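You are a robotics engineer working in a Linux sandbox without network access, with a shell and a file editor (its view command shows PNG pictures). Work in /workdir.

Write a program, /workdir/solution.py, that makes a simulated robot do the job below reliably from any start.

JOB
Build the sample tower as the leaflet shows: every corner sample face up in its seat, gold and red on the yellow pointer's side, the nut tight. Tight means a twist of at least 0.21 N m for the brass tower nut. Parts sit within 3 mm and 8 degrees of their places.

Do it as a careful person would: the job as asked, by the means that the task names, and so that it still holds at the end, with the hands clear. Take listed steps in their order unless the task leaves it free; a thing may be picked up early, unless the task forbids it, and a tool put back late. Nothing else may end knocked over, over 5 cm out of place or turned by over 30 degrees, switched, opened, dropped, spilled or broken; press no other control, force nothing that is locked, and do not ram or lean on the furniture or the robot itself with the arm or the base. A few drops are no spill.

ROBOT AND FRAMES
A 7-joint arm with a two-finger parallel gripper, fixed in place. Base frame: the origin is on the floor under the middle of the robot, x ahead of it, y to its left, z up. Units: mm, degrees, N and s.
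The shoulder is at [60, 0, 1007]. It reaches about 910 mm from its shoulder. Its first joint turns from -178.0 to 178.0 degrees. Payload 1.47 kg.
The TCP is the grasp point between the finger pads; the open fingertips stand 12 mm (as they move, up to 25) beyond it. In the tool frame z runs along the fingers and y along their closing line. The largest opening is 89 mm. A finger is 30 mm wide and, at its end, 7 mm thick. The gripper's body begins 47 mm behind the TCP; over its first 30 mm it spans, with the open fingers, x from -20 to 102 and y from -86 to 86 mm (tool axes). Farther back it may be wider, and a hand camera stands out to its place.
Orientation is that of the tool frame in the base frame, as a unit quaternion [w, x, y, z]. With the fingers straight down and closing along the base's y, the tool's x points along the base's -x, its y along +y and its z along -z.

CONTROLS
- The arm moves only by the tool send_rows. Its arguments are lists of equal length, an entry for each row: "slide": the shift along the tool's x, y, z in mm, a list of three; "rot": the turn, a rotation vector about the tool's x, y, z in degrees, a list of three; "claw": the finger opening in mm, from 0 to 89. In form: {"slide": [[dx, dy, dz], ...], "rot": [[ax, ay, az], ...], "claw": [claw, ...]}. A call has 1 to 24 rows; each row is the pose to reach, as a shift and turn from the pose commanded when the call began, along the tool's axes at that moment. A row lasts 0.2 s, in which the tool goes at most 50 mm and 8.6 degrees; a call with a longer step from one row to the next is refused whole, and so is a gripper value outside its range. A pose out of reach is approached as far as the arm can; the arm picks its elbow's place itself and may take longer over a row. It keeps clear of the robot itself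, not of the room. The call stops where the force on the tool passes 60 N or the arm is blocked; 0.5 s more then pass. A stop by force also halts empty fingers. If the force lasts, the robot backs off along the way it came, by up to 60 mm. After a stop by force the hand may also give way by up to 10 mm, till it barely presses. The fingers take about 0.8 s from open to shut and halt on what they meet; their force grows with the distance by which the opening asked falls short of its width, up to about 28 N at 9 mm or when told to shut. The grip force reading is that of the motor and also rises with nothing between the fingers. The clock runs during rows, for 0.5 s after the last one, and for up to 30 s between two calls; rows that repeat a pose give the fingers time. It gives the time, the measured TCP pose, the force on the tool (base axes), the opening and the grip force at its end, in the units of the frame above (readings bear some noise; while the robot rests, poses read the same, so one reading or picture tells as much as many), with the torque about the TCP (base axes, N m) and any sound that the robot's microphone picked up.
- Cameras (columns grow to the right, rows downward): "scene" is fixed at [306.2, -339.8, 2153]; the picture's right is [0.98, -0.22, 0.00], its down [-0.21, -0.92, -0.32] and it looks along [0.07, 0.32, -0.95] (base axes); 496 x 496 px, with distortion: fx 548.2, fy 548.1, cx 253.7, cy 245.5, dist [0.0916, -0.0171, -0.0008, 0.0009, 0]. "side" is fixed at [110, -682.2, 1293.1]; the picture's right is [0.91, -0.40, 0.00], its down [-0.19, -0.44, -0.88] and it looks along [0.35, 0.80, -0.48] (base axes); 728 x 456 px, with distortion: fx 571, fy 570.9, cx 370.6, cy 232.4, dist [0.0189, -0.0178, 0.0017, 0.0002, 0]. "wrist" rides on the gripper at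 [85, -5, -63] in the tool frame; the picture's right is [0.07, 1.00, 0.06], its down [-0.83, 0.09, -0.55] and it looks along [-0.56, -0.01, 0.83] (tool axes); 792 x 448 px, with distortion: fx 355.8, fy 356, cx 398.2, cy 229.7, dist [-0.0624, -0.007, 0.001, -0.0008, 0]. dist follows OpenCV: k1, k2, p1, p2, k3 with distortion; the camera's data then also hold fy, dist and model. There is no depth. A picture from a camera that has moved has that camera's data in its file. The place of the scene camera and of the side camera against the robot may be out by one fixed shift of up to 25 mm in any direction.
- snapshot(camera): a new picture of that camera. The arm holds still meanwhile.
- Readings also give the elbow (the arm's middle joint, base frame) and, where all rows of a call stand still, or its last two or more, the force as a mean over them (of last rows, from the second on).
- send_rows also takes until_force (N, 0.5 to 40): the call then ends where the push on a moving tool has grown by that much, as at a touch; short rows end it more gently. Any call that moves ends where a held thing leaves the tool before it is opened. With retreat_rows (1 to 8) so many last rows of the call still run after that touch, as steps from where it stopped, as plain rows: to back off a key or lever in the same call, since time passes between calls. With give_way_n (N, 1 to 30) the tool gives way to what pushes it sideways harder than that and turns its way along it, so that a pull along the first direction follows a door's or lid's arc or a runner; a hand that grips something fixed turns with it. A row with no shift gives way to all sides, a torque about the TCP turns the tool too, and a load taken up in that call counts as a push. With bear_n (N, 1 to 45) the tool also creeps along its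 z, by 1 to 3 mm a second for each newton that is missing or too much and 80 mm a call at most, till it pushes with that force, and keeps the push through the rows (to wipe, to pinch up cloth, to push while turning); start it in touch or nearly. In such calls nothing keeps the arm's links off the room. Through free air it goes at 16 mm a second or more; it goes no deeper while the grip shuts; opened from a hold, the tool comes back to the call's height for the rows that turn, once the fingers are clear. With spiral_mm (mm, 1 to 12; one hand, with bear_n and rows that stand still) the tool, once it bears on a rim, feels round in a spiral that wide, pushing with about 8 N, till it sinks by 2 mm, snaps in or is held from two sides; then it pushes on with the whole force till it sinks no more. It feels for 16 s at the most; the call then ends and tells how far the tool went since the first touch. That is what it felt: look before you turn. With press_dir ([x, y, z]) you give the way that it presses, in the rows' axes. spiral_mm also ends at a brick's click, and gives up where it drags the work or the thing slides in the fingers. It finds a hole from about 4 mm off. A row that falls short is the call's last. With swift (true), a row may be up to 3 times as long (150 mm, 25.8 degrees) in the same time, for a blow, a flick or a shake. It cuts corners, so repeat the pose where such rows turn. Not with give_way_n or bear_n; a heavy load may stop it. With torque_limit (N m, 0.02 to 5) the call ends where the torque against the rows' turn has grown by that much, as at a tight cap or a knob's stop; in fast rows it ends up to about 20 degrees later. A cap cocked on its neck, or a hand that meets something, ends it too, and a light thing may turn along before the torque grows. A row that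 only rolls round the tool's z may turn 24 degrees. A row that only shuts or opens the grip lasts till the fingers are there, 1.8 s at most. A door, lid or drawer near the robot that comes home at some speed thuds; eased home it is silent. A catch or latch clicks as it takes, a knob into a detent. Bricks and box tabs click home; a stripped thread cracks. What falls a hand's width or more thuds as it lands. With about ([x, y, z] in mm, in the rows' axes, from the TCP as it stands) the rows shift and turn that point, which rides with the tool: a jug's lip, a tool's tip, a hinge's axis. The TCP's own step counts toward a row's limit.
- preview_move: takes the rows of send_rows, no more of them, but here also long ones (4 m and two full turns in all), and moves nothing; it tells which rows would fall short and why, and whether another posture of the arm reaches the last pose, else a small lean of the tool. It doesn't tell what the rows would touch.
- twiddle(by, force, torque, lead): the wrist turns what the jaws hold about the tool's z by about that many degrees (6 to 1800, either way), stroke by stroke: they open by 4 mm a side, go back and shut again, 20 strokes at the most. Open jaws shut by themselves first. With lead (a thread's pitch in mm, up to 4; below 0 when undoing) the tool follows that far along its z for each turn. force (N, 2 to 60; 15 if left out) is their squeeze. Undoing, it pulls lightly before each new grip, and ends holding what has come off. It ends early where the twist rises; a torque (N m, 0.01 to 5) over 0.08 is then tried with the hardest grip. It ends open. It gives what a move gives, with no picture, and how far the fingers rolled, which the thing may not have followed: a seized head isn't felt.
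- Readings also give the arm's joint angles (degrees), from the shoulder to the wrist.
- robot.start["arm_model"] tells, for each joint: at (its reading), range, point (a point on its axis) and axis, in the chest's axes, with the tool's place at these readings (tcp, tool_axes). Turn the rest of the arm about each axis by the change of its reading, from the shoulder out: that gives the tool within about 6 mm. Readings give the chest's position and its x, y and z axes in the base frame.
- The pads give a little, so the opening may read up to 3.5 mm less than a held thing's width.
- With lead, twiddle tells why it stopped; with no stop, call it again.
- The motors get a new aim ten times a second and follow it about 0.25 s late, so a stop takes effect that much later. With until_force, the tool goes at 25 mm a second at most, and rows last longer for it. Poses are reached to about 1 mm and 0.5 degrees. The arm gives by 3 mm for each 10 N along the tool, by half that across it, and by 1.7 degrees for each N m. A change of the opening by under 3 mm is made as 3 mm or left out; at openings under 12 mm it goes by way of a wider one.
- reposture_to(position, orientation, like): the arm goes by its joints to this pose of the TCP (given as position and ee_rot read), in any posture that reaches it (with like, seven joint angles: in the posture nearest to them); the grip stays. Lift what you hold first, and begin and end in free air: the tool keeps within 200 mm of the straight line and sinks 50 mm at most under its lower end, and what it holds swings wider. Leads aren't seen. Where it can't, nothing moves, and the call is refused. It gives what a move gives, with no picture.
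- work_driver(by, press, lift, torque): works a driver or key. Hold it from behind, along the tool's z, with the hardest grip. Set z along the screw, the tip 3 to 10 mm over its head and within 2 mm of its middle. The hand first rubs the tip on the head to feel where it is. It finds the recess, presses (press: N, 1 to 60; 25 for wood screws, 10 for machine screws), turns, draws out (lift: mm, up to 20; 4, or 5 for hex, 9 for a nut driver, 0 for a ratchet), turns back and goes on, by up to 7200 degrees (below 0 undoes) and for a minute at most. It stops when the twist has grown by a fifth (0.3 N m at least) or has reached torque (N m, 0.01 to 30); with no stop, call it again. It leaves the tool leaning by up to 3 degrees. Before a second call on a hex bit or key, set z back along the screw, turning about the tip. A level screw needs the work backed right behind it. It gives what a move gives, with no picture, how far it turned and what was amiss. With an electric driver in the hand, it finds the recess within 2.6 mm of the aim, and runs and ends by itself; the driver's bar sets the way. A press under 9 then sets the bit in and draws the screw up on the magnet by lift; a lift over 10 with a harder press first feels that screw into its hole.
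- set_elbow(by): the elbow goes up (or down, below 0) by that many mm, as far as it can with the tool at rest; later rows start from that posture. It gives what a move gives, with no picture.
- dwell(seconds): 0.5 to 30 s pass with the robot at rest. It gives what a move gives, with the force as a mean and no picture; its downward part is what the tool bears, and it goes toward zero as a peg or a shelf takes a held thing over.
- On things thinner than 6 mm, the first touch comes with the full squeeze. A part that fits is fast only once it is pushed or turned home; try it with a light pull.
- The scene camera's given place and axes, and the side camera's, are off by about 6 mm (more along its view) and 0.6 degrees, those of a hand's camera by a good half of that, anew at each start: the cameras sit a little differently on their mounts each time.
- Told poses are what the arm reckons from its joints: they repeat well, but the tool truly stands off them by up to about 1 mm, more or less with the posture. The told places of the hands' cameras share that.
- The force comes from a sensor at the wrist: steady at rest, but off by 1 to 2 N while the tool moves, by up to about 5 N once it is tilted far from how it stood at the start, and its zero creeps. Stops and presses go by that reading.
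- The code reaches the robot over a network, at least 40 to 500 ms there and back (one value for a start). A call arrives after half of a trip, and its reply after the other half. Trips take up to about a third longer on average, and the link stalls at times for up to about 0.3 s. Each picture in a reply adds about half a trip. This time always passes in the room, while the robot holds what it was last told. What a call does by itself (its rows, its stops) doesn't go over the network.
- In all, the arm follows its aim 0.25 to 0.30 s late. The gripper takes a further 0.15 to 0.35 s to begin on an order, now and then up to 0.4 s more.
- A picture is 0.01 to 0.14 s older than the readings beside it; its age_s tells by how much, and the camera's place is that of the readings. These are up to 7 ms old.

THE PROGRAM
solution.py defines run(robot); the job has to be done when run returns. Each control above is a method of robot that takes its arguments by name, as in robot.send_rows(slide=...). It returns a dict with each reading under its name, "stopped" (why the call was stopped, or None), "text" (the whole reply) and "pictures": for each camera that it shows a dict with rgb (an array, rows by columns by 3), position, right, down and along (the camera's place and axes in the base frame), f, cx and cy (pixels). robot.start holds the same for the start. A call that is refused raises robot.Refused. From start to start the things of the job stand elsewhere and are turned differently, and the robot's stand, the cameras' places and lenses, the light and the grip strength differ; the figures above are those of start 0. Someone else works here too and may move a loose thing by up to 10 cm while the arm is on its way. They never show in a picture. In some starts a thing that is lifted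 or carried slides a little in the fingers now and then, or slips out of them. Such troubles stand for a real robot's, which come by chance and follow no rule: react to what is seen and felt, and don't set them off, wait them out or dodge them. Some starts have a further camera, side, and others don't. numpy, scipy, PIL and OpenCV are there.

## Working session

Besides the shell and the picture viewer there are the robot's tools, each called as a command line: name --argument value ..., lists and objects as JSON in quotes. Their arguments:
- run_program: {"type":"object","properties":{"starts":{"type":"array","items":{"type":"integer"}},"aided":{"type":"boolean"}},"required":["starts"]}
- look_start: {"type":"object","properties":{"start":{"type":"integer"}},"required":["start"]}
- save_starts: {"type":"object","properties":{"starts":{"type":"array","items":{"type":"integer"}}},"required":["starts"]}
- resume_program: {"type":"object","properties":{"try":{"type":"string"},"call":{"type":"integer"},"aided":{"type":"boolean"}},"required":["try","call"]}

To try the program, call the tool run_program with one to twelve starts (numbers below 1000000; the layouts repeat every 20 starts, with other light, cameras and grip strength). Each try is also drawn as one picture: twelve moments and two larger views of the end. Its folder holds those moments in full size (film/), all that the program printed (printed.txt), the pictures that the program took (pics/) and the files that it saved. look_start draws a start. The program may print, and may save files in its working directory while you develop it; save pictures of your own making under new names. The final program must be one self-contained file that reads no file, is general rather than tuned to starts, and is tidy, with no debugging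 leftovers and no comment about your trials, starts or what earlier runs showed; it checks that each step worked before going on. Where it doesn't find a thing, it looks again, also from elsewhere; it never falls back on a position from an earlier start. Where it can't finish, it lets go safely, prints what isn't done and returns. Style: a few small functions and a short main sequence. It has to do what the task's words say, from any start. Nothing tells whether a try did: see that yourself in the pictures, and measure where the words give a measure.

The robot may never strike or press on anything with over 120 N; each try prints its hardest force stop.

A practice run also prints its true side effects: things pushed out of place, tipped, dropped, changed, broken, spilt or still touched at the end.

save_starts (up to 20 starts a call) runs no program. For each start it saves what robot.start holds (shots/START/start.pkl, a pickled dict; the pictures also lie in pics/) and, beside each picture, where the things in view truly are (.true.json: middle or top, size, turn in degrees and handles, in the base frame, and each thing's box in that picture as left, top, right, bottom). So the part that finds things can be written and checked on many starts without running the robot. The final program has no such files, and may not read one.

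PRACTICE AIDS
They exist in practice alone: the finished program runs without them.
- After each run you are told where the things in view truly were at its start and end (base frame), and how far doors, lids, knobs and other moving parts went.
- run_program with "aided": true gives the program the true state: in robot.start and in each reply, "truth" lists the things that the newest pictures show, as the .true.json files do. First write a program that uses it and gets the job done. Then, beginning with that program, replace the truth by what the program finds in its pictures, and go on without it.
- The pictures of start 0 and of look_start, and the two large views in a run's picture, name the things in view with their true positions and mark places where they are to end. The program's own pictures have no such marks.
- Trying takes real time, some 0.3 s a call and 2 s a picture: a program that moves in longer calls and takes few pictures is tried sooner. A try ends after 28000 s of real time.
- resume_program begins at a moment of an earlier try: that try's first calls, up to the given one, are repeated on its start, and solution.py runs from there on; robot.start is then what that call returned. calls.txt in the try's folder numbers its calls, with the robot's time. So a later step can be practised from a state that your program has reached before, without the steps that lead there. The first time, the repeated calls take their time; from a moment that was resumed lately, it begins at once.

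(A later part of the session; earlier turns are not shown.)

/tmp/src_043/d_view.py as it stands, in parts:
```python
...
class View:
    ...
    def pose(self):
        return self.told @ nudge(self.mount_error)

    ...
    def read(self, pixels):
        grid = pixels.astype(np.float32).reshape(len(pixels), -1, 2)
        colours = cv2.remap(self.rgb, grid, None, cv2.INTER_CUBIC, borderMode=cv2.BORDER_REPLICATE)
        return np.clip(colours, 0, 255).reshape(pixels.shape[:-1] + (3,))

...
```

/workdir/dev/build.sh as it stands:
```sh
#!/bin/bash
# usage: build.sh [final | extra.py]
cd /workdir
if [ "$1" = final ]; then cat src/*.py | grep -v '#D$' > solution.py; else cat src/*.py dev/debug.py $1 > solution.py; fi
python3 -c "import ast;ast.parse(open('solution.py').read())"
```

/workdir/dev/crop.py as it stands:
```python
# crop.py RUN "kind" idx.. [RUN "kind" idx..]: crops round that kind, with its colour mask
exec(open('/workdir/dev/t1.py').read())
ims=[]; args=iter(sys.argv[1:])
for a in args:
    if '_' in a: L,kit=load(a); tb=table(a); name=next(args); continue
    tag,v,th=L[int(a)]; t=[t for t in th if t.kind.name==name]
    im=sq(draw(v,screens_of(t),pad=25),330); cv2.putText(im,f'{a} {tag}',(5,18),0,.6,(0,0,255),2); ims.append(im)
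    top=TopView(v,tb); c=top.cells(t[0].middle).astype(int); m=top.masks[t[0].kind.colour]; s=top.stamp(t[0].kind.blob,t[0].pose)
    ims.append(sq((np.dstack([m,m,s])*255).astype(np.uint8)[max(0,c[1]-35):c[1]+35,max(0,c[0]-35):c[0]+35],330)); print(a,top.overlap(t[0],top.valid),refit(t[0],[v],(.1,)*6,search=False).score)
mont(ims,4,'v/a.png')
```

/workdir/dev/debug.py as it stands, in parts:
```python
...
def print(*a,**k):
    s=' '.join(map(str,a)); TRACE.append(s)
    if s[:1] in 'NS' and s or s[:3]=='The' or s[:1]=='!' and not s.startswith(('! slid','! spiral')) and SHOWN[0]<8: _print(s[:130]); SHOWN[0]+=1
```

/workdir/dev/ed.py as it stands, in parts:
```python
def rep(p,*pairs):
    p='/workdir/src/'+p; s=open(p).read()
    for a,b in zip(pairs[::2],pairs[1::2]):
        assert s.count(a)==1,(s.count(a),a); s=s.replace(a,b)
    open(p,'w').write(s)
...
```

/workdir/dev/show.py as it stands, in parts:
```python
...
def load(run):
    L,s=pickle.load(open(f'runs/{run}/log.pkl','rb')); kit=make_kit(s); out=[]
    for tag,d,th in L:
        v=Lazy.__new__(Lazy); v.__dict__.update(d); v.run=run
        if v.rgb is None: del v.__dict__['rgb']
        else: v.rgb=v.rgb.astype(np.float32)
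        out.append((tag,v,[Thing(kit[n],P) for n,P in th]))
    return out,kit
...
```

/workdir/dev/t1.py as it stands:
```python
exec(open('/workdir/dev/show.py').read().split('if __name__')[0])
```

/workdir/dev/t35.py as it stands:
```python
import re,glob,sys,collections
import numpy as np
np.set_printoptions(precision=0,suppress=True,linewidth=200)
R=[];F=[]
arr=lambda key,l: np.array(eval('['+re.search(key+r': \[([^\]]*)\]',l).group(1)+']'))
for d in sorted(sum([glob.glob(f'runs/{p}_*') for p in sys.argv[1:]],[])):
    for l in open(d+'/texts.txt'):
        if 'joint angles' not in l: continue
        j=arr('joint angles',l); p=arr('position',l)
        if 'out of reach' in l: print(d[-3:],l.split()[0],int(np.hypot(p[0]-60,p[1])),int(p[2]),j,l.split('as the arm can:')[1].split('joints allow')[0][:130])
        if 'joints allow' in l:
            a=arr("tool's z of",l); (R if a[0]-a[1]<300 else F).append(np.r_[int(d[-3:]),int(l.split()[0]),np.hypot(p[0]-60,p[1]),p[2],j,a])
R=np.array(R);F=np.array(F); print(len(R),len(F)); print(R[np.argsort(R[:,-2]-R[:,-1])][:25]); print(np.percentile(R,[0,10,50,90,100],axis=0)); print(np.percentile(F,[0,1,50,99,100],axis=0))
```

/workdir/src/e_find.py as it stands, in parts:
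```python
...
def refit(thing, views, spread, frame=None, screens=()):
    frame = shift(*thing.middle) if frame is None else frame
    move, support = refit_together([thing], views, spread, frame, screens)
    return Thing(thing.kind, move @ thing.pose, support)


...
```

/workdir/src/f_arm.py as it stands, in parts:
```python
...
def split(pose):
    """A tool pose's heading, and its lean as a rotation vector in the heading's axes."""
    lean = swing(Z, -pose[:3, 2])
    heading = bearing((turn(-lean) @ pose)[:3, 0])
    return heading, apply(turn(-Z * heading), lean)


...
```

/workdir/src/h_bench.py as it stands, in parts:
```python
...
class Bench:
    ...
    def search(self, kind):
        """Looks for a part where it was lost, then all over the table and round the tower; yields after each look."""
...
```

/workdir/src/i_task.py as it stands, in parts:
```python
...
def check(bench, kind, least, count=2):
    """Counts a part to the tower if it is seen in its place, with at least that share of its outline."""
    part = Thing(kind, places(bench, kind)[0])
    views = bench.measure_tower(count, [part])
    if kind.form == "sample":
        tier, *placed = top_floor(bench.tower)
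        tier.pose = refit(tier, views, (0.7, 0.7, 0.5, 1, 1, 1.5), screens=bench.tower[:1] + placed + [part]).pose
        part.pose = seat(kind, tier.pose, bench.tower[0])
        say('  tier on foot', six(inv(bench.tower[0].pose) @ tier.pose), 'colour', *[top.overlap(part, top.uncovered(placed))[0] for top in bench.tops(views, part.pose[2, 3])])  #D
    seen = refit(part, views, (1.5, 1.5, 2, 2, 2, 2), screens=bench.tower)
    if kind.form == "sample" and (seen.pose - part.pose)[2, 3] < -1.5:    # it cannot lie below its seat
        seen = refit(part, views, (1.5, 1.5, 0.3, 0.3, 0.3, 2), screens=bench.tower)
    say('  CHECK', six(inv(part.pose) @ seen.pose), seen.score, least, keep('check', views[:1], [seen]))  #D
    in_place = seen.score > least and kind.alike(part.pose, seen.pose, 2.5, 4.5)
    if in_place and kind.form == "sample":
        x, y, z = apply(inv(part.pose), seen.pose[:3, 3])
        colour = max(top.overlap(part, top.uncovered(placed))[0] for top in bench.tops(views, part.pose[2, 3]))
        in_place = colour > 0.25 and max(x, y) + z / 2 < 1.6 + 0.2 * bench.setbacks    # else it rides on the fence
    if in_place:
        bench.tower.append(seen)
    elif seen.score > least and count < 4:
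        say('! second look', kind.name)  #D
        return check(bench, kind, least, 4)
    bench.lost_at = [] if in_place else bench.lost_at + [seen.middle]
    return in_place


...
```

```bash
cd /workdir && cat > dev/t38.py <<'E'
import re,glob,sys,pickle
import numpy as np
np.set_printoptions(precision=1,suppress=True,linewidth=200)
for d in sorted(sum([glob.glob(f'runs/{p}_*') for p in sys.argv[1:]],[])):
    L=open(d+'/trace.txt').read().split('\n')
    i=[k for k,l in enumerate(L) if 'header at' in l]; j=[k for k,l in enumerate(L) if 'tighten ' in l]
    if not i or not j: continue
    num=lambda l: np.array(re.search(r'\[([^\]]*)\]',l).group(1).split(),float)
    h=[num(l)[2] for l in L[i[-1]:j[0]] if 'CHECK' in l][:1]; n=[num(l)[2] for l in L[j[0]:] if 'CHECK' in l][:2]
    t=np.median([num(l)[2] for l in L[:i[0]] if 'tier on foot' in l][-4:])
    LOG,s=pickle.load(open(d+'/log.pkl','rb'))
    fz=[th[0][1][2,3] for tag,v,th in LOG if tag=='tower']
    tw=[num(l)[2] for l in L if 'twiddle' in l]; st=[num(l)[2] for l in L if 'started' in l]
    print(d[5:8],d[-3:],'s %.3f'%s,'tier3 %.1f'%(t-(16.7+5*22.8)*s),'head',*h,'nut',*n,'footz %.1f %.1f %.1f'%(fz[0],np.median(fz)-fz[0],fz[min(len(fz)-1,44)]-fz[0]),'rolled',sum(float(l.split()[1]) for l in L if 'twiddle' in l))
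E
python3 dev/t38.py 039 040 041 043
```

```text
039 400 s 1.003 tier3 0.4 head 1.1 nut 2.2 footz 743.2 0.6 -0.6 rolled 1687.0
039 401 s 1.041 tier3 0.3 head 1.0 nut 1.6 footz 738.9 0.5 0.5 rolled 1809.0
039 402 s 1.050 tier3 0.4 head 1.0 nut 1.9 footz 747.6 0.4 -0.4 rolled 2023.0
039 403 s 0.984 tier3 -0.2 head 0.4 nut 1.1 footz 744.7 0.4 0.3 rolled 2279.0
039 404 s 0.971 tier3 0.3 head 0.6 nut 1.4 footz 748.3 0.2 -0.2 rolled 2134.0
039 405 s 0.992 tier3 0.6 head 1.1 nut 1.6 footz 743.0 0.1 -0.3 rolled 2425.0
039 408 s 1.038 tier3 0.4 head 0.7 nut 1.8 footz 734.4 0.5 -0.2 rolled 2160.0
039 412 s 1.044 tier3 0.1 head 0.3 nut 2.2 footz 740.1 0.5 0.4 rolled 2303.0
039 413 s 1.022 tier3 0.5 head 0.7 nut 1.8 footz 730.4 0.2 0.5 rolled 1880.0
039 414 s 0.995 tier3 0.1 head -0.0 nut 1.0 footz 731.3 0.7 0.4 rolled 1798.0
039 418 s 1.005 tier3 0.4 head 0.6 nut 1.1 footz 741.4 0.5 0.8 rolled 2349.0
040 502 s 1.049 tier3 -0.3 head 0.8 nut 1.6 footz 747.8 0.2 0.4 rolled 2033.0
040 503 s 0.989 tier3 -0.1 head 1.1 nut 2.1 footz 744.2 0.0 -1.0 rolled 2303.0
040 506 s 1.020 tier3 -0.0 head -0.0 nut 1.7 footz 731.2 1.4 1.2 rolled 1799.0
040 507 s 0.976 tier3 0.4 head 0.8 nut 1.6 footz 741.7 0.3 -0.2 rolled 2404.0
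040 509 s 0.998 tier3 0.2 head 0.4 nut 1.2 footz 746.6 0.3 -0.1 rolled 2100.0
040 510 s 1.030 tier3 0.0 head 0.3 nut 1.2 footz 744.4 1.0 1.2 rolled 1582.0
040 511 s 0.979 tier3 0.3 head 0.4 nut 1.7 footz 730.6 -0.0 0.2 rolled 1696.0
040 512 s 1.041 tier3 0.3 head 0.6 nut 1.7 footz 740.6 0.3 -0.2 rolled 2313.0
040 515 s 1.001 tier3 0.3 head 0.8 nut 0.7 footz 747.9 0.4 -0.5 rolled 1579.0
040 516 s 0.982 tier3 -1.2 head -0.2 nut -0.0 footz 737.6 1.6 1.6 rolled 2341.0
040 517 s 1.036 tier3 0.3 head 0.7 nut 1.6 footz 744.8 0.2 0.2 rolled 1935.0
040 519 s 1.016 tier3 0.4 head 0.8 nut 1.1 footz 730.9 0.4 0.4 rolled 1992.0
041 600 s 1.002 tier3 0.1 head 0.6 nut 1.9 footz 743.5 0.4 -0.5 rolled 1688.0
041 601 s 1.042 tier3 0.6 head 0.7 nut 1.4 footz 739.1 0.8 0.7 rolled 1827.0
041 604 s 0.971 tier3 0.2 head -0.1 nut 1.3 footz 748.5 0.3 0.2 rolled 2111.0
041 605 s 0.993 tier3 0.3 head 0.2 nut 1.5 footz 742.8 0.9 0.9 rolled 2434.0
041 608 s 1.038 tier3 0.4 head 1.1 nut 1.9 footz 734.3 0.4 0.2 rolled 2161.0
041 611 s 1.049 tier3 0.6 head 0.6 nut 1.4 footz 729.3 0.4 0.8 rolled 1946.0
041 613 s 1.021 tier3 0.1 head 0.8 nut 1.7 footz 731.3 -0.1 0.0 rolled 1887.0
041 614 s 0.996 tier3 0.5 head 1.0 nut 1.6 footz 733.3 -2.7 -2.7 rolled 1798.0
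041 616 s 0.981 tier3 0.2 head 0.0 nut 0.2 footz 739.6 -0.7 -0.7 rolled 2315.0
041 617 s 1.039 tier3 0.7 head 0.7 nut 1.8 footz 745.2 0.4 0.5 rolled 1935.0
041 619 s 1.018 tier3 0.4 head -0.4 nut 0.9 footz 730.2 0.3 0.7 rolled 1994.0
043 702 s 1.049 tier3 0.2 head 0.3 nut 1.8 footz 747.4 0.3 -0.1 rolled 1993.0
043 703 s 0.987 tier3 -0.2 head -0.0 nut 1.5 footz 744.0 0.6 0.6 rolled 2280.0
043 706 s 1.018 tier3 -0.1 head -0.1 nut 0.5 footz 731.5 1.1 2.1 rolled 1773.0
043 707 s 0.976 tier3 0.2 head 0.3 nut 1.6 footz 744.1 -2.1 -1.7 rolled 2384.0
043 709 s 1.004 tier3 0.2 head 0.5 nut 1.2 footz 744.9 0.7 0.5 rolled 2106.0
043 710 s 1.029 tier3 -0.1 head 0.6 nut 0.8 footz 744.9 0.9 0.7 rolled 1585.0
043 711 s 0.980 tier3 0.3 head 0.1 nut 1.5 footz 729.3 0.6 0.2 rolled 1761.0
043 712 s 1.043 tier3 -0.2 head 0.3 nut 1.5 footz 740.9 0.5 0.5 rolled 2296.0
043 714 s 1.000 tier3 0.3 head 0.6 nut 1.5 footz 731.3 0.1 -0.2 rolled 1800.0
043 715 s 1.007 tier3 0.2 head 0.5 nut 1.7 footz 746.0 0.2 -0.2 rolled 1578.0
043 718 s 1.006 tier3 0.4 head 1.7 nut 2.8 3.4 footz 740.1 0.0 0.3 rolled 2181.0
043 719 s 1.017 tier3 0.3 head 0.8 nut 2.0 footz 730.4 0.2 0.3 rolled 2033.0
```

```bash
cd /workdir && R=runs/043_start718 && sed -n '300,345p' $R/trace.txt | cut -c1-150; cat dev/show.py; python3 dev/show.py 043_start718 239c 240c 247c 248c 250n 251n 252n 253n 254c
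```

```text
  lower True [-0.6  0.9  1.2  0.1  0.4  0. ] [1.  1.5 0.6] @608
 inspect [ 508.9 -221.7  758.7] 3 / 3 #211 @615
small gold sample at [ 509.4 -221.8  747.9] tilt 0.00 0.79 @615
  plan 1.32 42.13 inf @615
  pre [-1.  -0.4 -0.4  0.  -0.   0.2] 0.79 room 30.00 #212 @618
  down None [-0.7 -0.2 -0.4 -0.1 -0.3 -0. ] [-10.  24. -15. 120.  11.  37. 104.] @619
  route [  0   0   0   0   0   0   0   0   0   0   0   0   0   0   0   0   0   0   0   0   0   0   0   0   0   0 165 165 165 165 165 165] 0.00 5 @621
! slid small gold sample [-0.3 -0.5 -3.8  0.   3.   0.1] 0.65 42.20 #213 @625
  tier [-0.4 -0.3 -0.3  0.  -0.3  0. ] 0.80 #214 @625
  lower False [-0.2  0.8  8.7  0.1 -0.3  0.1] [ 0.2  0.  -0.3] @626
  inhand [ 1.5 -0.4 -0.6  0.1  1.9  0.2] 0.56 42.20 #215 @627
  tier [-0.1 -0.2 -0.2  0.  -0.4  0. ] 0.82 #216 @627
  lower True [-1.7  0.3  5.1  0.2  0.8  0.2] [ 0.3 -0.2  0.5] @628
  lower False [ 1.2 -0.4  8.2 -0.1 -0.4 -0.3] [ 0.3  0.  -0.6] @629
  inhand [ 1.8 -0.3 -0.5  0.5  1.3  0.1] 0.69 42.20 #217 @630
  tier [-0.  -0.7 -0.1  0.  -0.3  0. ] 0.84 #218 @630
  lower True [-0.4  0.4  5.5 -0.4  0.2  0.1] [ 0.6 -0.2  1.2] @631
  lower False [ 0.7 -0.8  8.  -0.2 -0.1  0.1] [ 0.3 -0.3 -0.4] @632
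  inhand [ 2.3 -0.3  0.1  0.1  2.2 -0.4] 0.73 42.20 #219 @633
  tier [-0.5 -0.6 -0.2 -0.1 -0.3  0. ] 0.87 #220 @633
  lower True [ 0.   0.1  4.9  0.5  0.1 -0.4] [ 0.6 -0.3  1.1] @634
  lower False [ 0.4 -0.8  8.1 -0.4 -0.8  0.1] [ 0.3  0.  -0.5] @635
Trouble with the small gold sample: the small gold sample does not go into its seat
! 1319.20 small gold sample : the small gold sample does not go into its seat [445. 117. 916.] 42.20 @635
  route [   0    0    0    0    0    0    0    0    0    0    0    0    0    0    0    0    0    0    0 -180 -180 -180 -180 -180 -180 -180 -180 -180 -
  lower True [ 0.7  0.3  9.7  0.  -0.  -0. ] [-0.4  0.2  0.8] @639
  tower [-0.3  0.5 -0.4  0.   0.  -0. ] 0.78 0.85 #222 @649
  tier on foot [  0.1   0.1 132.   -0.6   0.2  90. ] colour 0.01 0.00 @649
  CHECK [ 2.4  2.8 -0.2 -0.   0.   0. ] 0.38 0.68 #223 @649
 @649
 inspect [ 509.7 -221.1  765.2] 3 / 3 #225 @657
small gold sample at [ 510.5 -221.4  749.2] tilt 0.00 0.78 @657
  plan 1.34 42.13 inf @657
  pre [-0.7  0.3 -0.   0.   0.  -0.1] 0.85 room 30.00 #226 @660
  down None [ 0.1  0.2 -0.1  0.  -0.1  0. ] [-14.  24. -11. 120.   8.  37. 107.] @661
  route [  0   0   0   0   0   0   0   0   0   0   0   0   0   0   0   0   0   0   0   0   0   0   0   0   0   0 165 165 165 165 165 165] 0.00 5 @663
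! slid small gold sample [ 0.4 -0.1  0.4 -0.4  4.  -0.1] 0.90 42.20 #227 @667
  tier [-0.1 -0.4 -0.3 -0.  -0.  -0.1] 0.85 #228 @667
  lower False [ 0.4 -0.2  8.8  0.2  0.2  0.3] [ 0.3  0.2 -0.7] @668
! slid small gold sample [ 0.3 -0.5  0.3  0.3  3.4 -0.3] 0.85 42.20 #229 @669
  tier [ 0.  -0.3 -0.2 -0.1 -0.3 -0.1] 0.84 #230 @669
  lower False [-0.9  0.6  0.2  0.1  0.1  0.1] [ 1.2 -1.7  0.7] @670
  tower [-0.1  0.  -0.2  0.   0.  -2. ] 0.85 0.73 #232 @680
  tier on foot [  0.3   0.2 132.3  -0.6   0.1  90.3] colour 0.63 0.81 @680
  CHECK [-0.1  0.5  0.1  0.2 -0.5  0.2] 0.68 0.50 #233 @680
 inspect [281.1 504.3 763.5] 2 / 2 #235 @688
exec(open('dev/common.py').read())
import functools
@functools.cache
def picmap(run):
    calls=[int(l.split()[0]) for l in open(f'runs/{run}/calls.txt') if 'snapshot' in l]
    pics=sorted(glob.glob(f'runs/{run}/pics/*_wrist.png'),key=lambda p:int(p.split('/')[-1].split('_')[0]))
    n=len(open(f'runs/{run}/calls.txt').readlines()); own=int(open(f'runs/{run}/texts.txt').readlines()[-1].split()[0])
    own+=next(k for k,l in enumerate(open(f'runs/{run}/calls.txt').readlines()[::-1]) if 'snapshot' not in l)
    return dict(zip([c-n+own for c in calls[::-1]],pics[::-1]))
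class Lazy(View):
    def rgb(s): return cv2.imread(picmap(s.run)[s.call])[:,:,::-1].astype(np.float32)
def load(run):
    L,s=pickle.load(open(f'runs/{run}/log.pkl','rb')); kit=make_kit(s); out=[]
    for tag,d,th in L:
        v=Lazy.__new__(Lazy); v.__dict__.update(d); v.run=run
        if v.rgb is None: del v.__dict__['rgb']
        else: v.rgb=v.rgb.astype(np.float32)
        out.append((tag,v,[Thing(kit[n],P) for n,P in th]))
    return out,kit
def table(run):
    t=Table.__new__(Table); t.__dict__.update(pickle.load(open(f'runs/{run}/table.pkl','rb')))
    if not hasattr(t,'ground'): t.ground=t.hull(t.grid[t.mats])
    return t
if __name__=='__main__':
    ims=[]
    for a in sys.argv[1:]:
        if '_' in a: L,kit=load(a); continue
        tag,v,th=L[int(a.rstrip('cn'))]; im=sq(draw(v,screens_of(th) if a[-1]!='n' else [],crop=a.endswith('c')),560); cv2.putText(im,f'{a} {tag}',(5,18),0,.6,(0,0,255),2); ims.append(im)
    if ims: mont(ims,min(3,len(ims)),'v/a.png')
    else: print(' '.join(f'{i}:{t}' for i,(t,_,_) in enumerate(L)))
```

View /workdir/v/a.png

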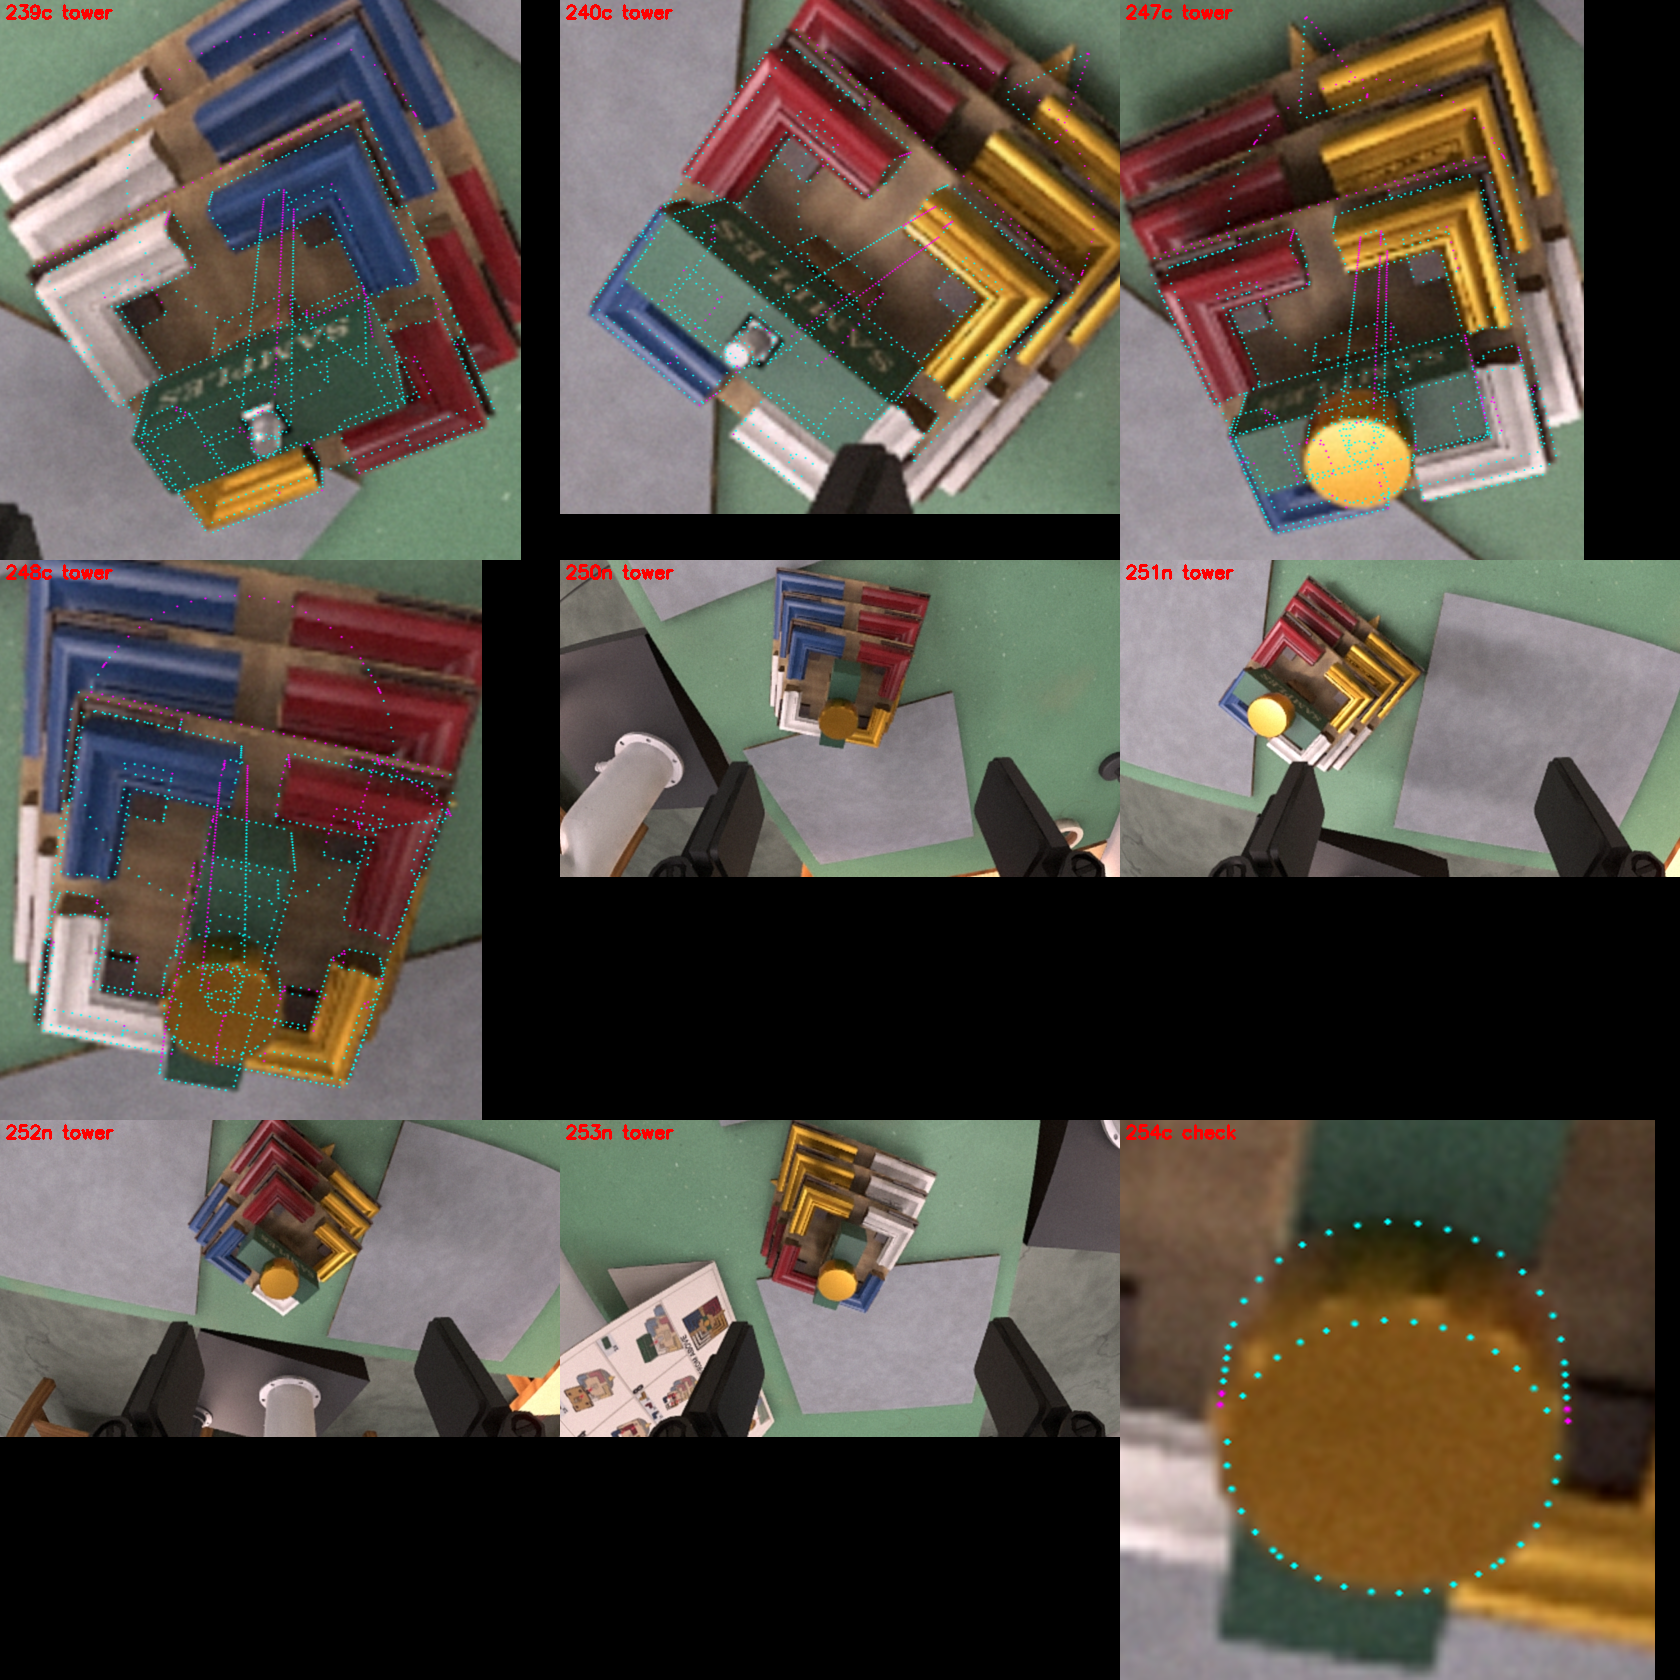

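```bash
cd /workdir && ls runs/043_start718 | head -20; grep -n "pre \|plan\|Trouble" runs/043_start718/trace.txt | tail -12 | cut -c1-140; python3 - <<'E'
import sys; sys.path.insert(0,'dev')
from ed import *
rep('i_task.py','''    seen = refit(part, views, (1.5, 1.5, 2, 2, 2, 2), screens=bench.tower)
''','''    if kind.form == "nut":    # its rounded top looks a little higher than the model's
        header = bench.tower[-1]
        part.pose[2, 3] = header.pose[2, 3] + header.kind.height + 1
    seen = refit(part, views, (1.5, 1.5, 2, 2, 2, 2), screens=bench.tower)
''')
E
python3 dev/t38.py 039 040 041 043 | awk '{d=$10-$8; s+=d; q+=d*d; n++; if(d>m)m=d; if(d<l)l=d} END{print n, s/n, sqrt(q/n-(s/n)^2), l, m}'; python3 dev/t26.py 043 | tail -15; python3 dev/t31.py 043 | tail -14; python3 dev/t35.py 043 | head -8
```

```text
calls.txt
film
film.png
log.pkl
pics
printed.txt
solution.py
table.pkl
texts.txt
trace.txt
347:  plan 0.17 20.81 inf @688
348:  pre [ 0.2 -0.2 -0.1  0.   0.   0.2] 0.82 room 30.00 #236 @691
359:  plan 0.05 29.76 inf @710
360:  pre [ 0.3  0.   0.1  0.   0.  -0. ] 0.78 room 30.00 #244 @712
407:Trouble with the nut: the nut was not found
440:Trouble with the nut: the nut was not found
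475:  plan inf None inf @1201
476:Trouble with the nut: there is no way to take the nut
507:Trouble with the nut: the nut was not found
518:  plan inf None inf @1361
519:Trouble with the nut: there is no way to take the nut
541:Trouble with the nut: the nut was not found
46 0.936957 0.409856 -0.1 1.9
043_start702 medium gold [ 0.4  1.8 -0.9  0.6 -0.1 -0.5] 0.82 | flat [ 0.2 -0.   0.1 -0.6] 0.90
043_start718 large white [-0.7 -0.1  1.4  0.4 -0.4 -0.2] 0.91 | flat [-0.4  0.2  0.4 -0.2] 0.90
white 36 [-0.1 -0.1  0.6  0.6 -0.2  0.1] [0.3 0.3 0.3 0.5 0.6 0.4]
blue 36 [ 0.   0.  -0.1  0.2 -0.3 -0. ] [0.4 0.4 0.4 0.5 0.5 0.5]
red 36 [ 0.   0.  -0.2  0.3  0.1  0.1] [0.4 0.4 0.5 0.4 0.6 0.5]
gold 36 [-0.   0.  -0.2  0.3  0.1  0.2] [0.5 0.6 0.5 0.6 0.8 0.6]
043_start702 gap at touch 8.3 after start 7.6 rolled 1993 -> 1.37 mm/turn; tips vs first grip 1.0 [-0.7  1.  -0.1  0.   0.  -0. ] 0.75 @600
043_start703 gap at touch 9.3 after start 8.6 rolled 2280 -> 1.36 mm/turn; tips vs first grip 1.6 [-0.1 -0.3  0.1  0.   0.  -0.2] 0.62 @575
043_start706 gap at touch 10.3 after start 6.2 rolled 1773 -> 1.26 mm/turn; tips vs first grip 0.2 [-0.6 -0.6  0.1  0.   0.  -0.1] 0.64 @579
043_start707 gap at touch 9.8 after start 9.3 rolled 2384 -> 1.40 mm/turn; tips vs first grip 2.2 [ 1.  -0.4  0.1  0.   0.   0.1] 0.74 @566
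043_start709 gap at touch 10.0 after start 9.1 rolled 2106 -> 1.56 mm/turn; tips vs first grip 2.4 [ 1.1 -0.6  0.   0.   0.   1.5] 0.60 @585
043_start710 gap at touch 6.2 after start 5.4 rolled 1585 -> 1.23 mm/turn; tips vs first grip 0.3 [-0.4  0.2 -0.1  0.   0.   0.2] 0.59 @566
043_start711 gap at touch 12.1 after start 8.2 rolled 1761 -> 1.68 mm/turn; tips vs first grip 3.5 [-0.2 -0.2  0.   0.   0.  -0.2] 0.70 @551
043_start712 gap at touch 10.3 after start 9.7 rolled 2296 -> 1.52 mm/turn; tips vs first grip 1.3 [-0.3 -0.6 -0.2  0.   0.  -0.4] 0.74 @601
043_start714 gap at touch 8.0 after start 7.4 rolled 1800 -> 1.48 mm/turn; tips vs first grip 0.6 [ 0.   0.1 -0.   0.   0.  -0.2] 0.80 @601
043_start715 gap at touch 7.9 after start 6.9 rolled 1578 -> 1.57 mm/turn; tips vs first grip 1.1 [ 0.2  0.1 -0.2  0.   0.  -0.2] 0.73 @653
043_start718 gap at touch 10.4 after start 9.7 rolled 2181 -> 1.60 mm/turn; tips vs first grip 4.2 [-2.4 -0.9  0.1  0.   0.   0.8] 0.55 @727
043_start719 gap at touch 9.2 after start 8.6 rolled 2033 -> 1.52 mm/turn; tips vs first grip 2.1 [ 2.1  1.1 -0.4  0.   0.   0.5] 0.78 @568
31 5535
[[ 718.  982.  231.  878.  -78.  -52.   32.  168.   28.   62.   30.  180.    0.]
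 [ 718.  984.  231.  878.  -78.  -52.   32.  168.   28.   62.   30.  180.    0.]
 [ 718.  815.  330.  977.    9.  -31.   24.  141.   13.   68. -116.  110.  -70.]
 [ 718. 1150.  230.  879.  -78.  -52.   32.  168.   28.   63.   30.  180.    0.]
 [ 718. 1148.  230.  879.  -78.  -52.   32.  168.   28.   63.   30.  180.    0.]
 [ 718.  986.  234.  878.  -76.  -50.   31.  167.   27.   62.   18.  190.    0.]
 [ 718.  985.  232.  878.  -76.  -50.   30.  168.   26.   62.   24.  190.    0.]
```

```bash
cd /workdir && dev/build.sh final && python3 dev/lint.py && dev/build.sh && cp -r src /tmp/src_044
sed -i 's/,search=False//' dev/crop.py
```

```text
undefined ['np']
1812 lines; >140: [] >120: 0
```

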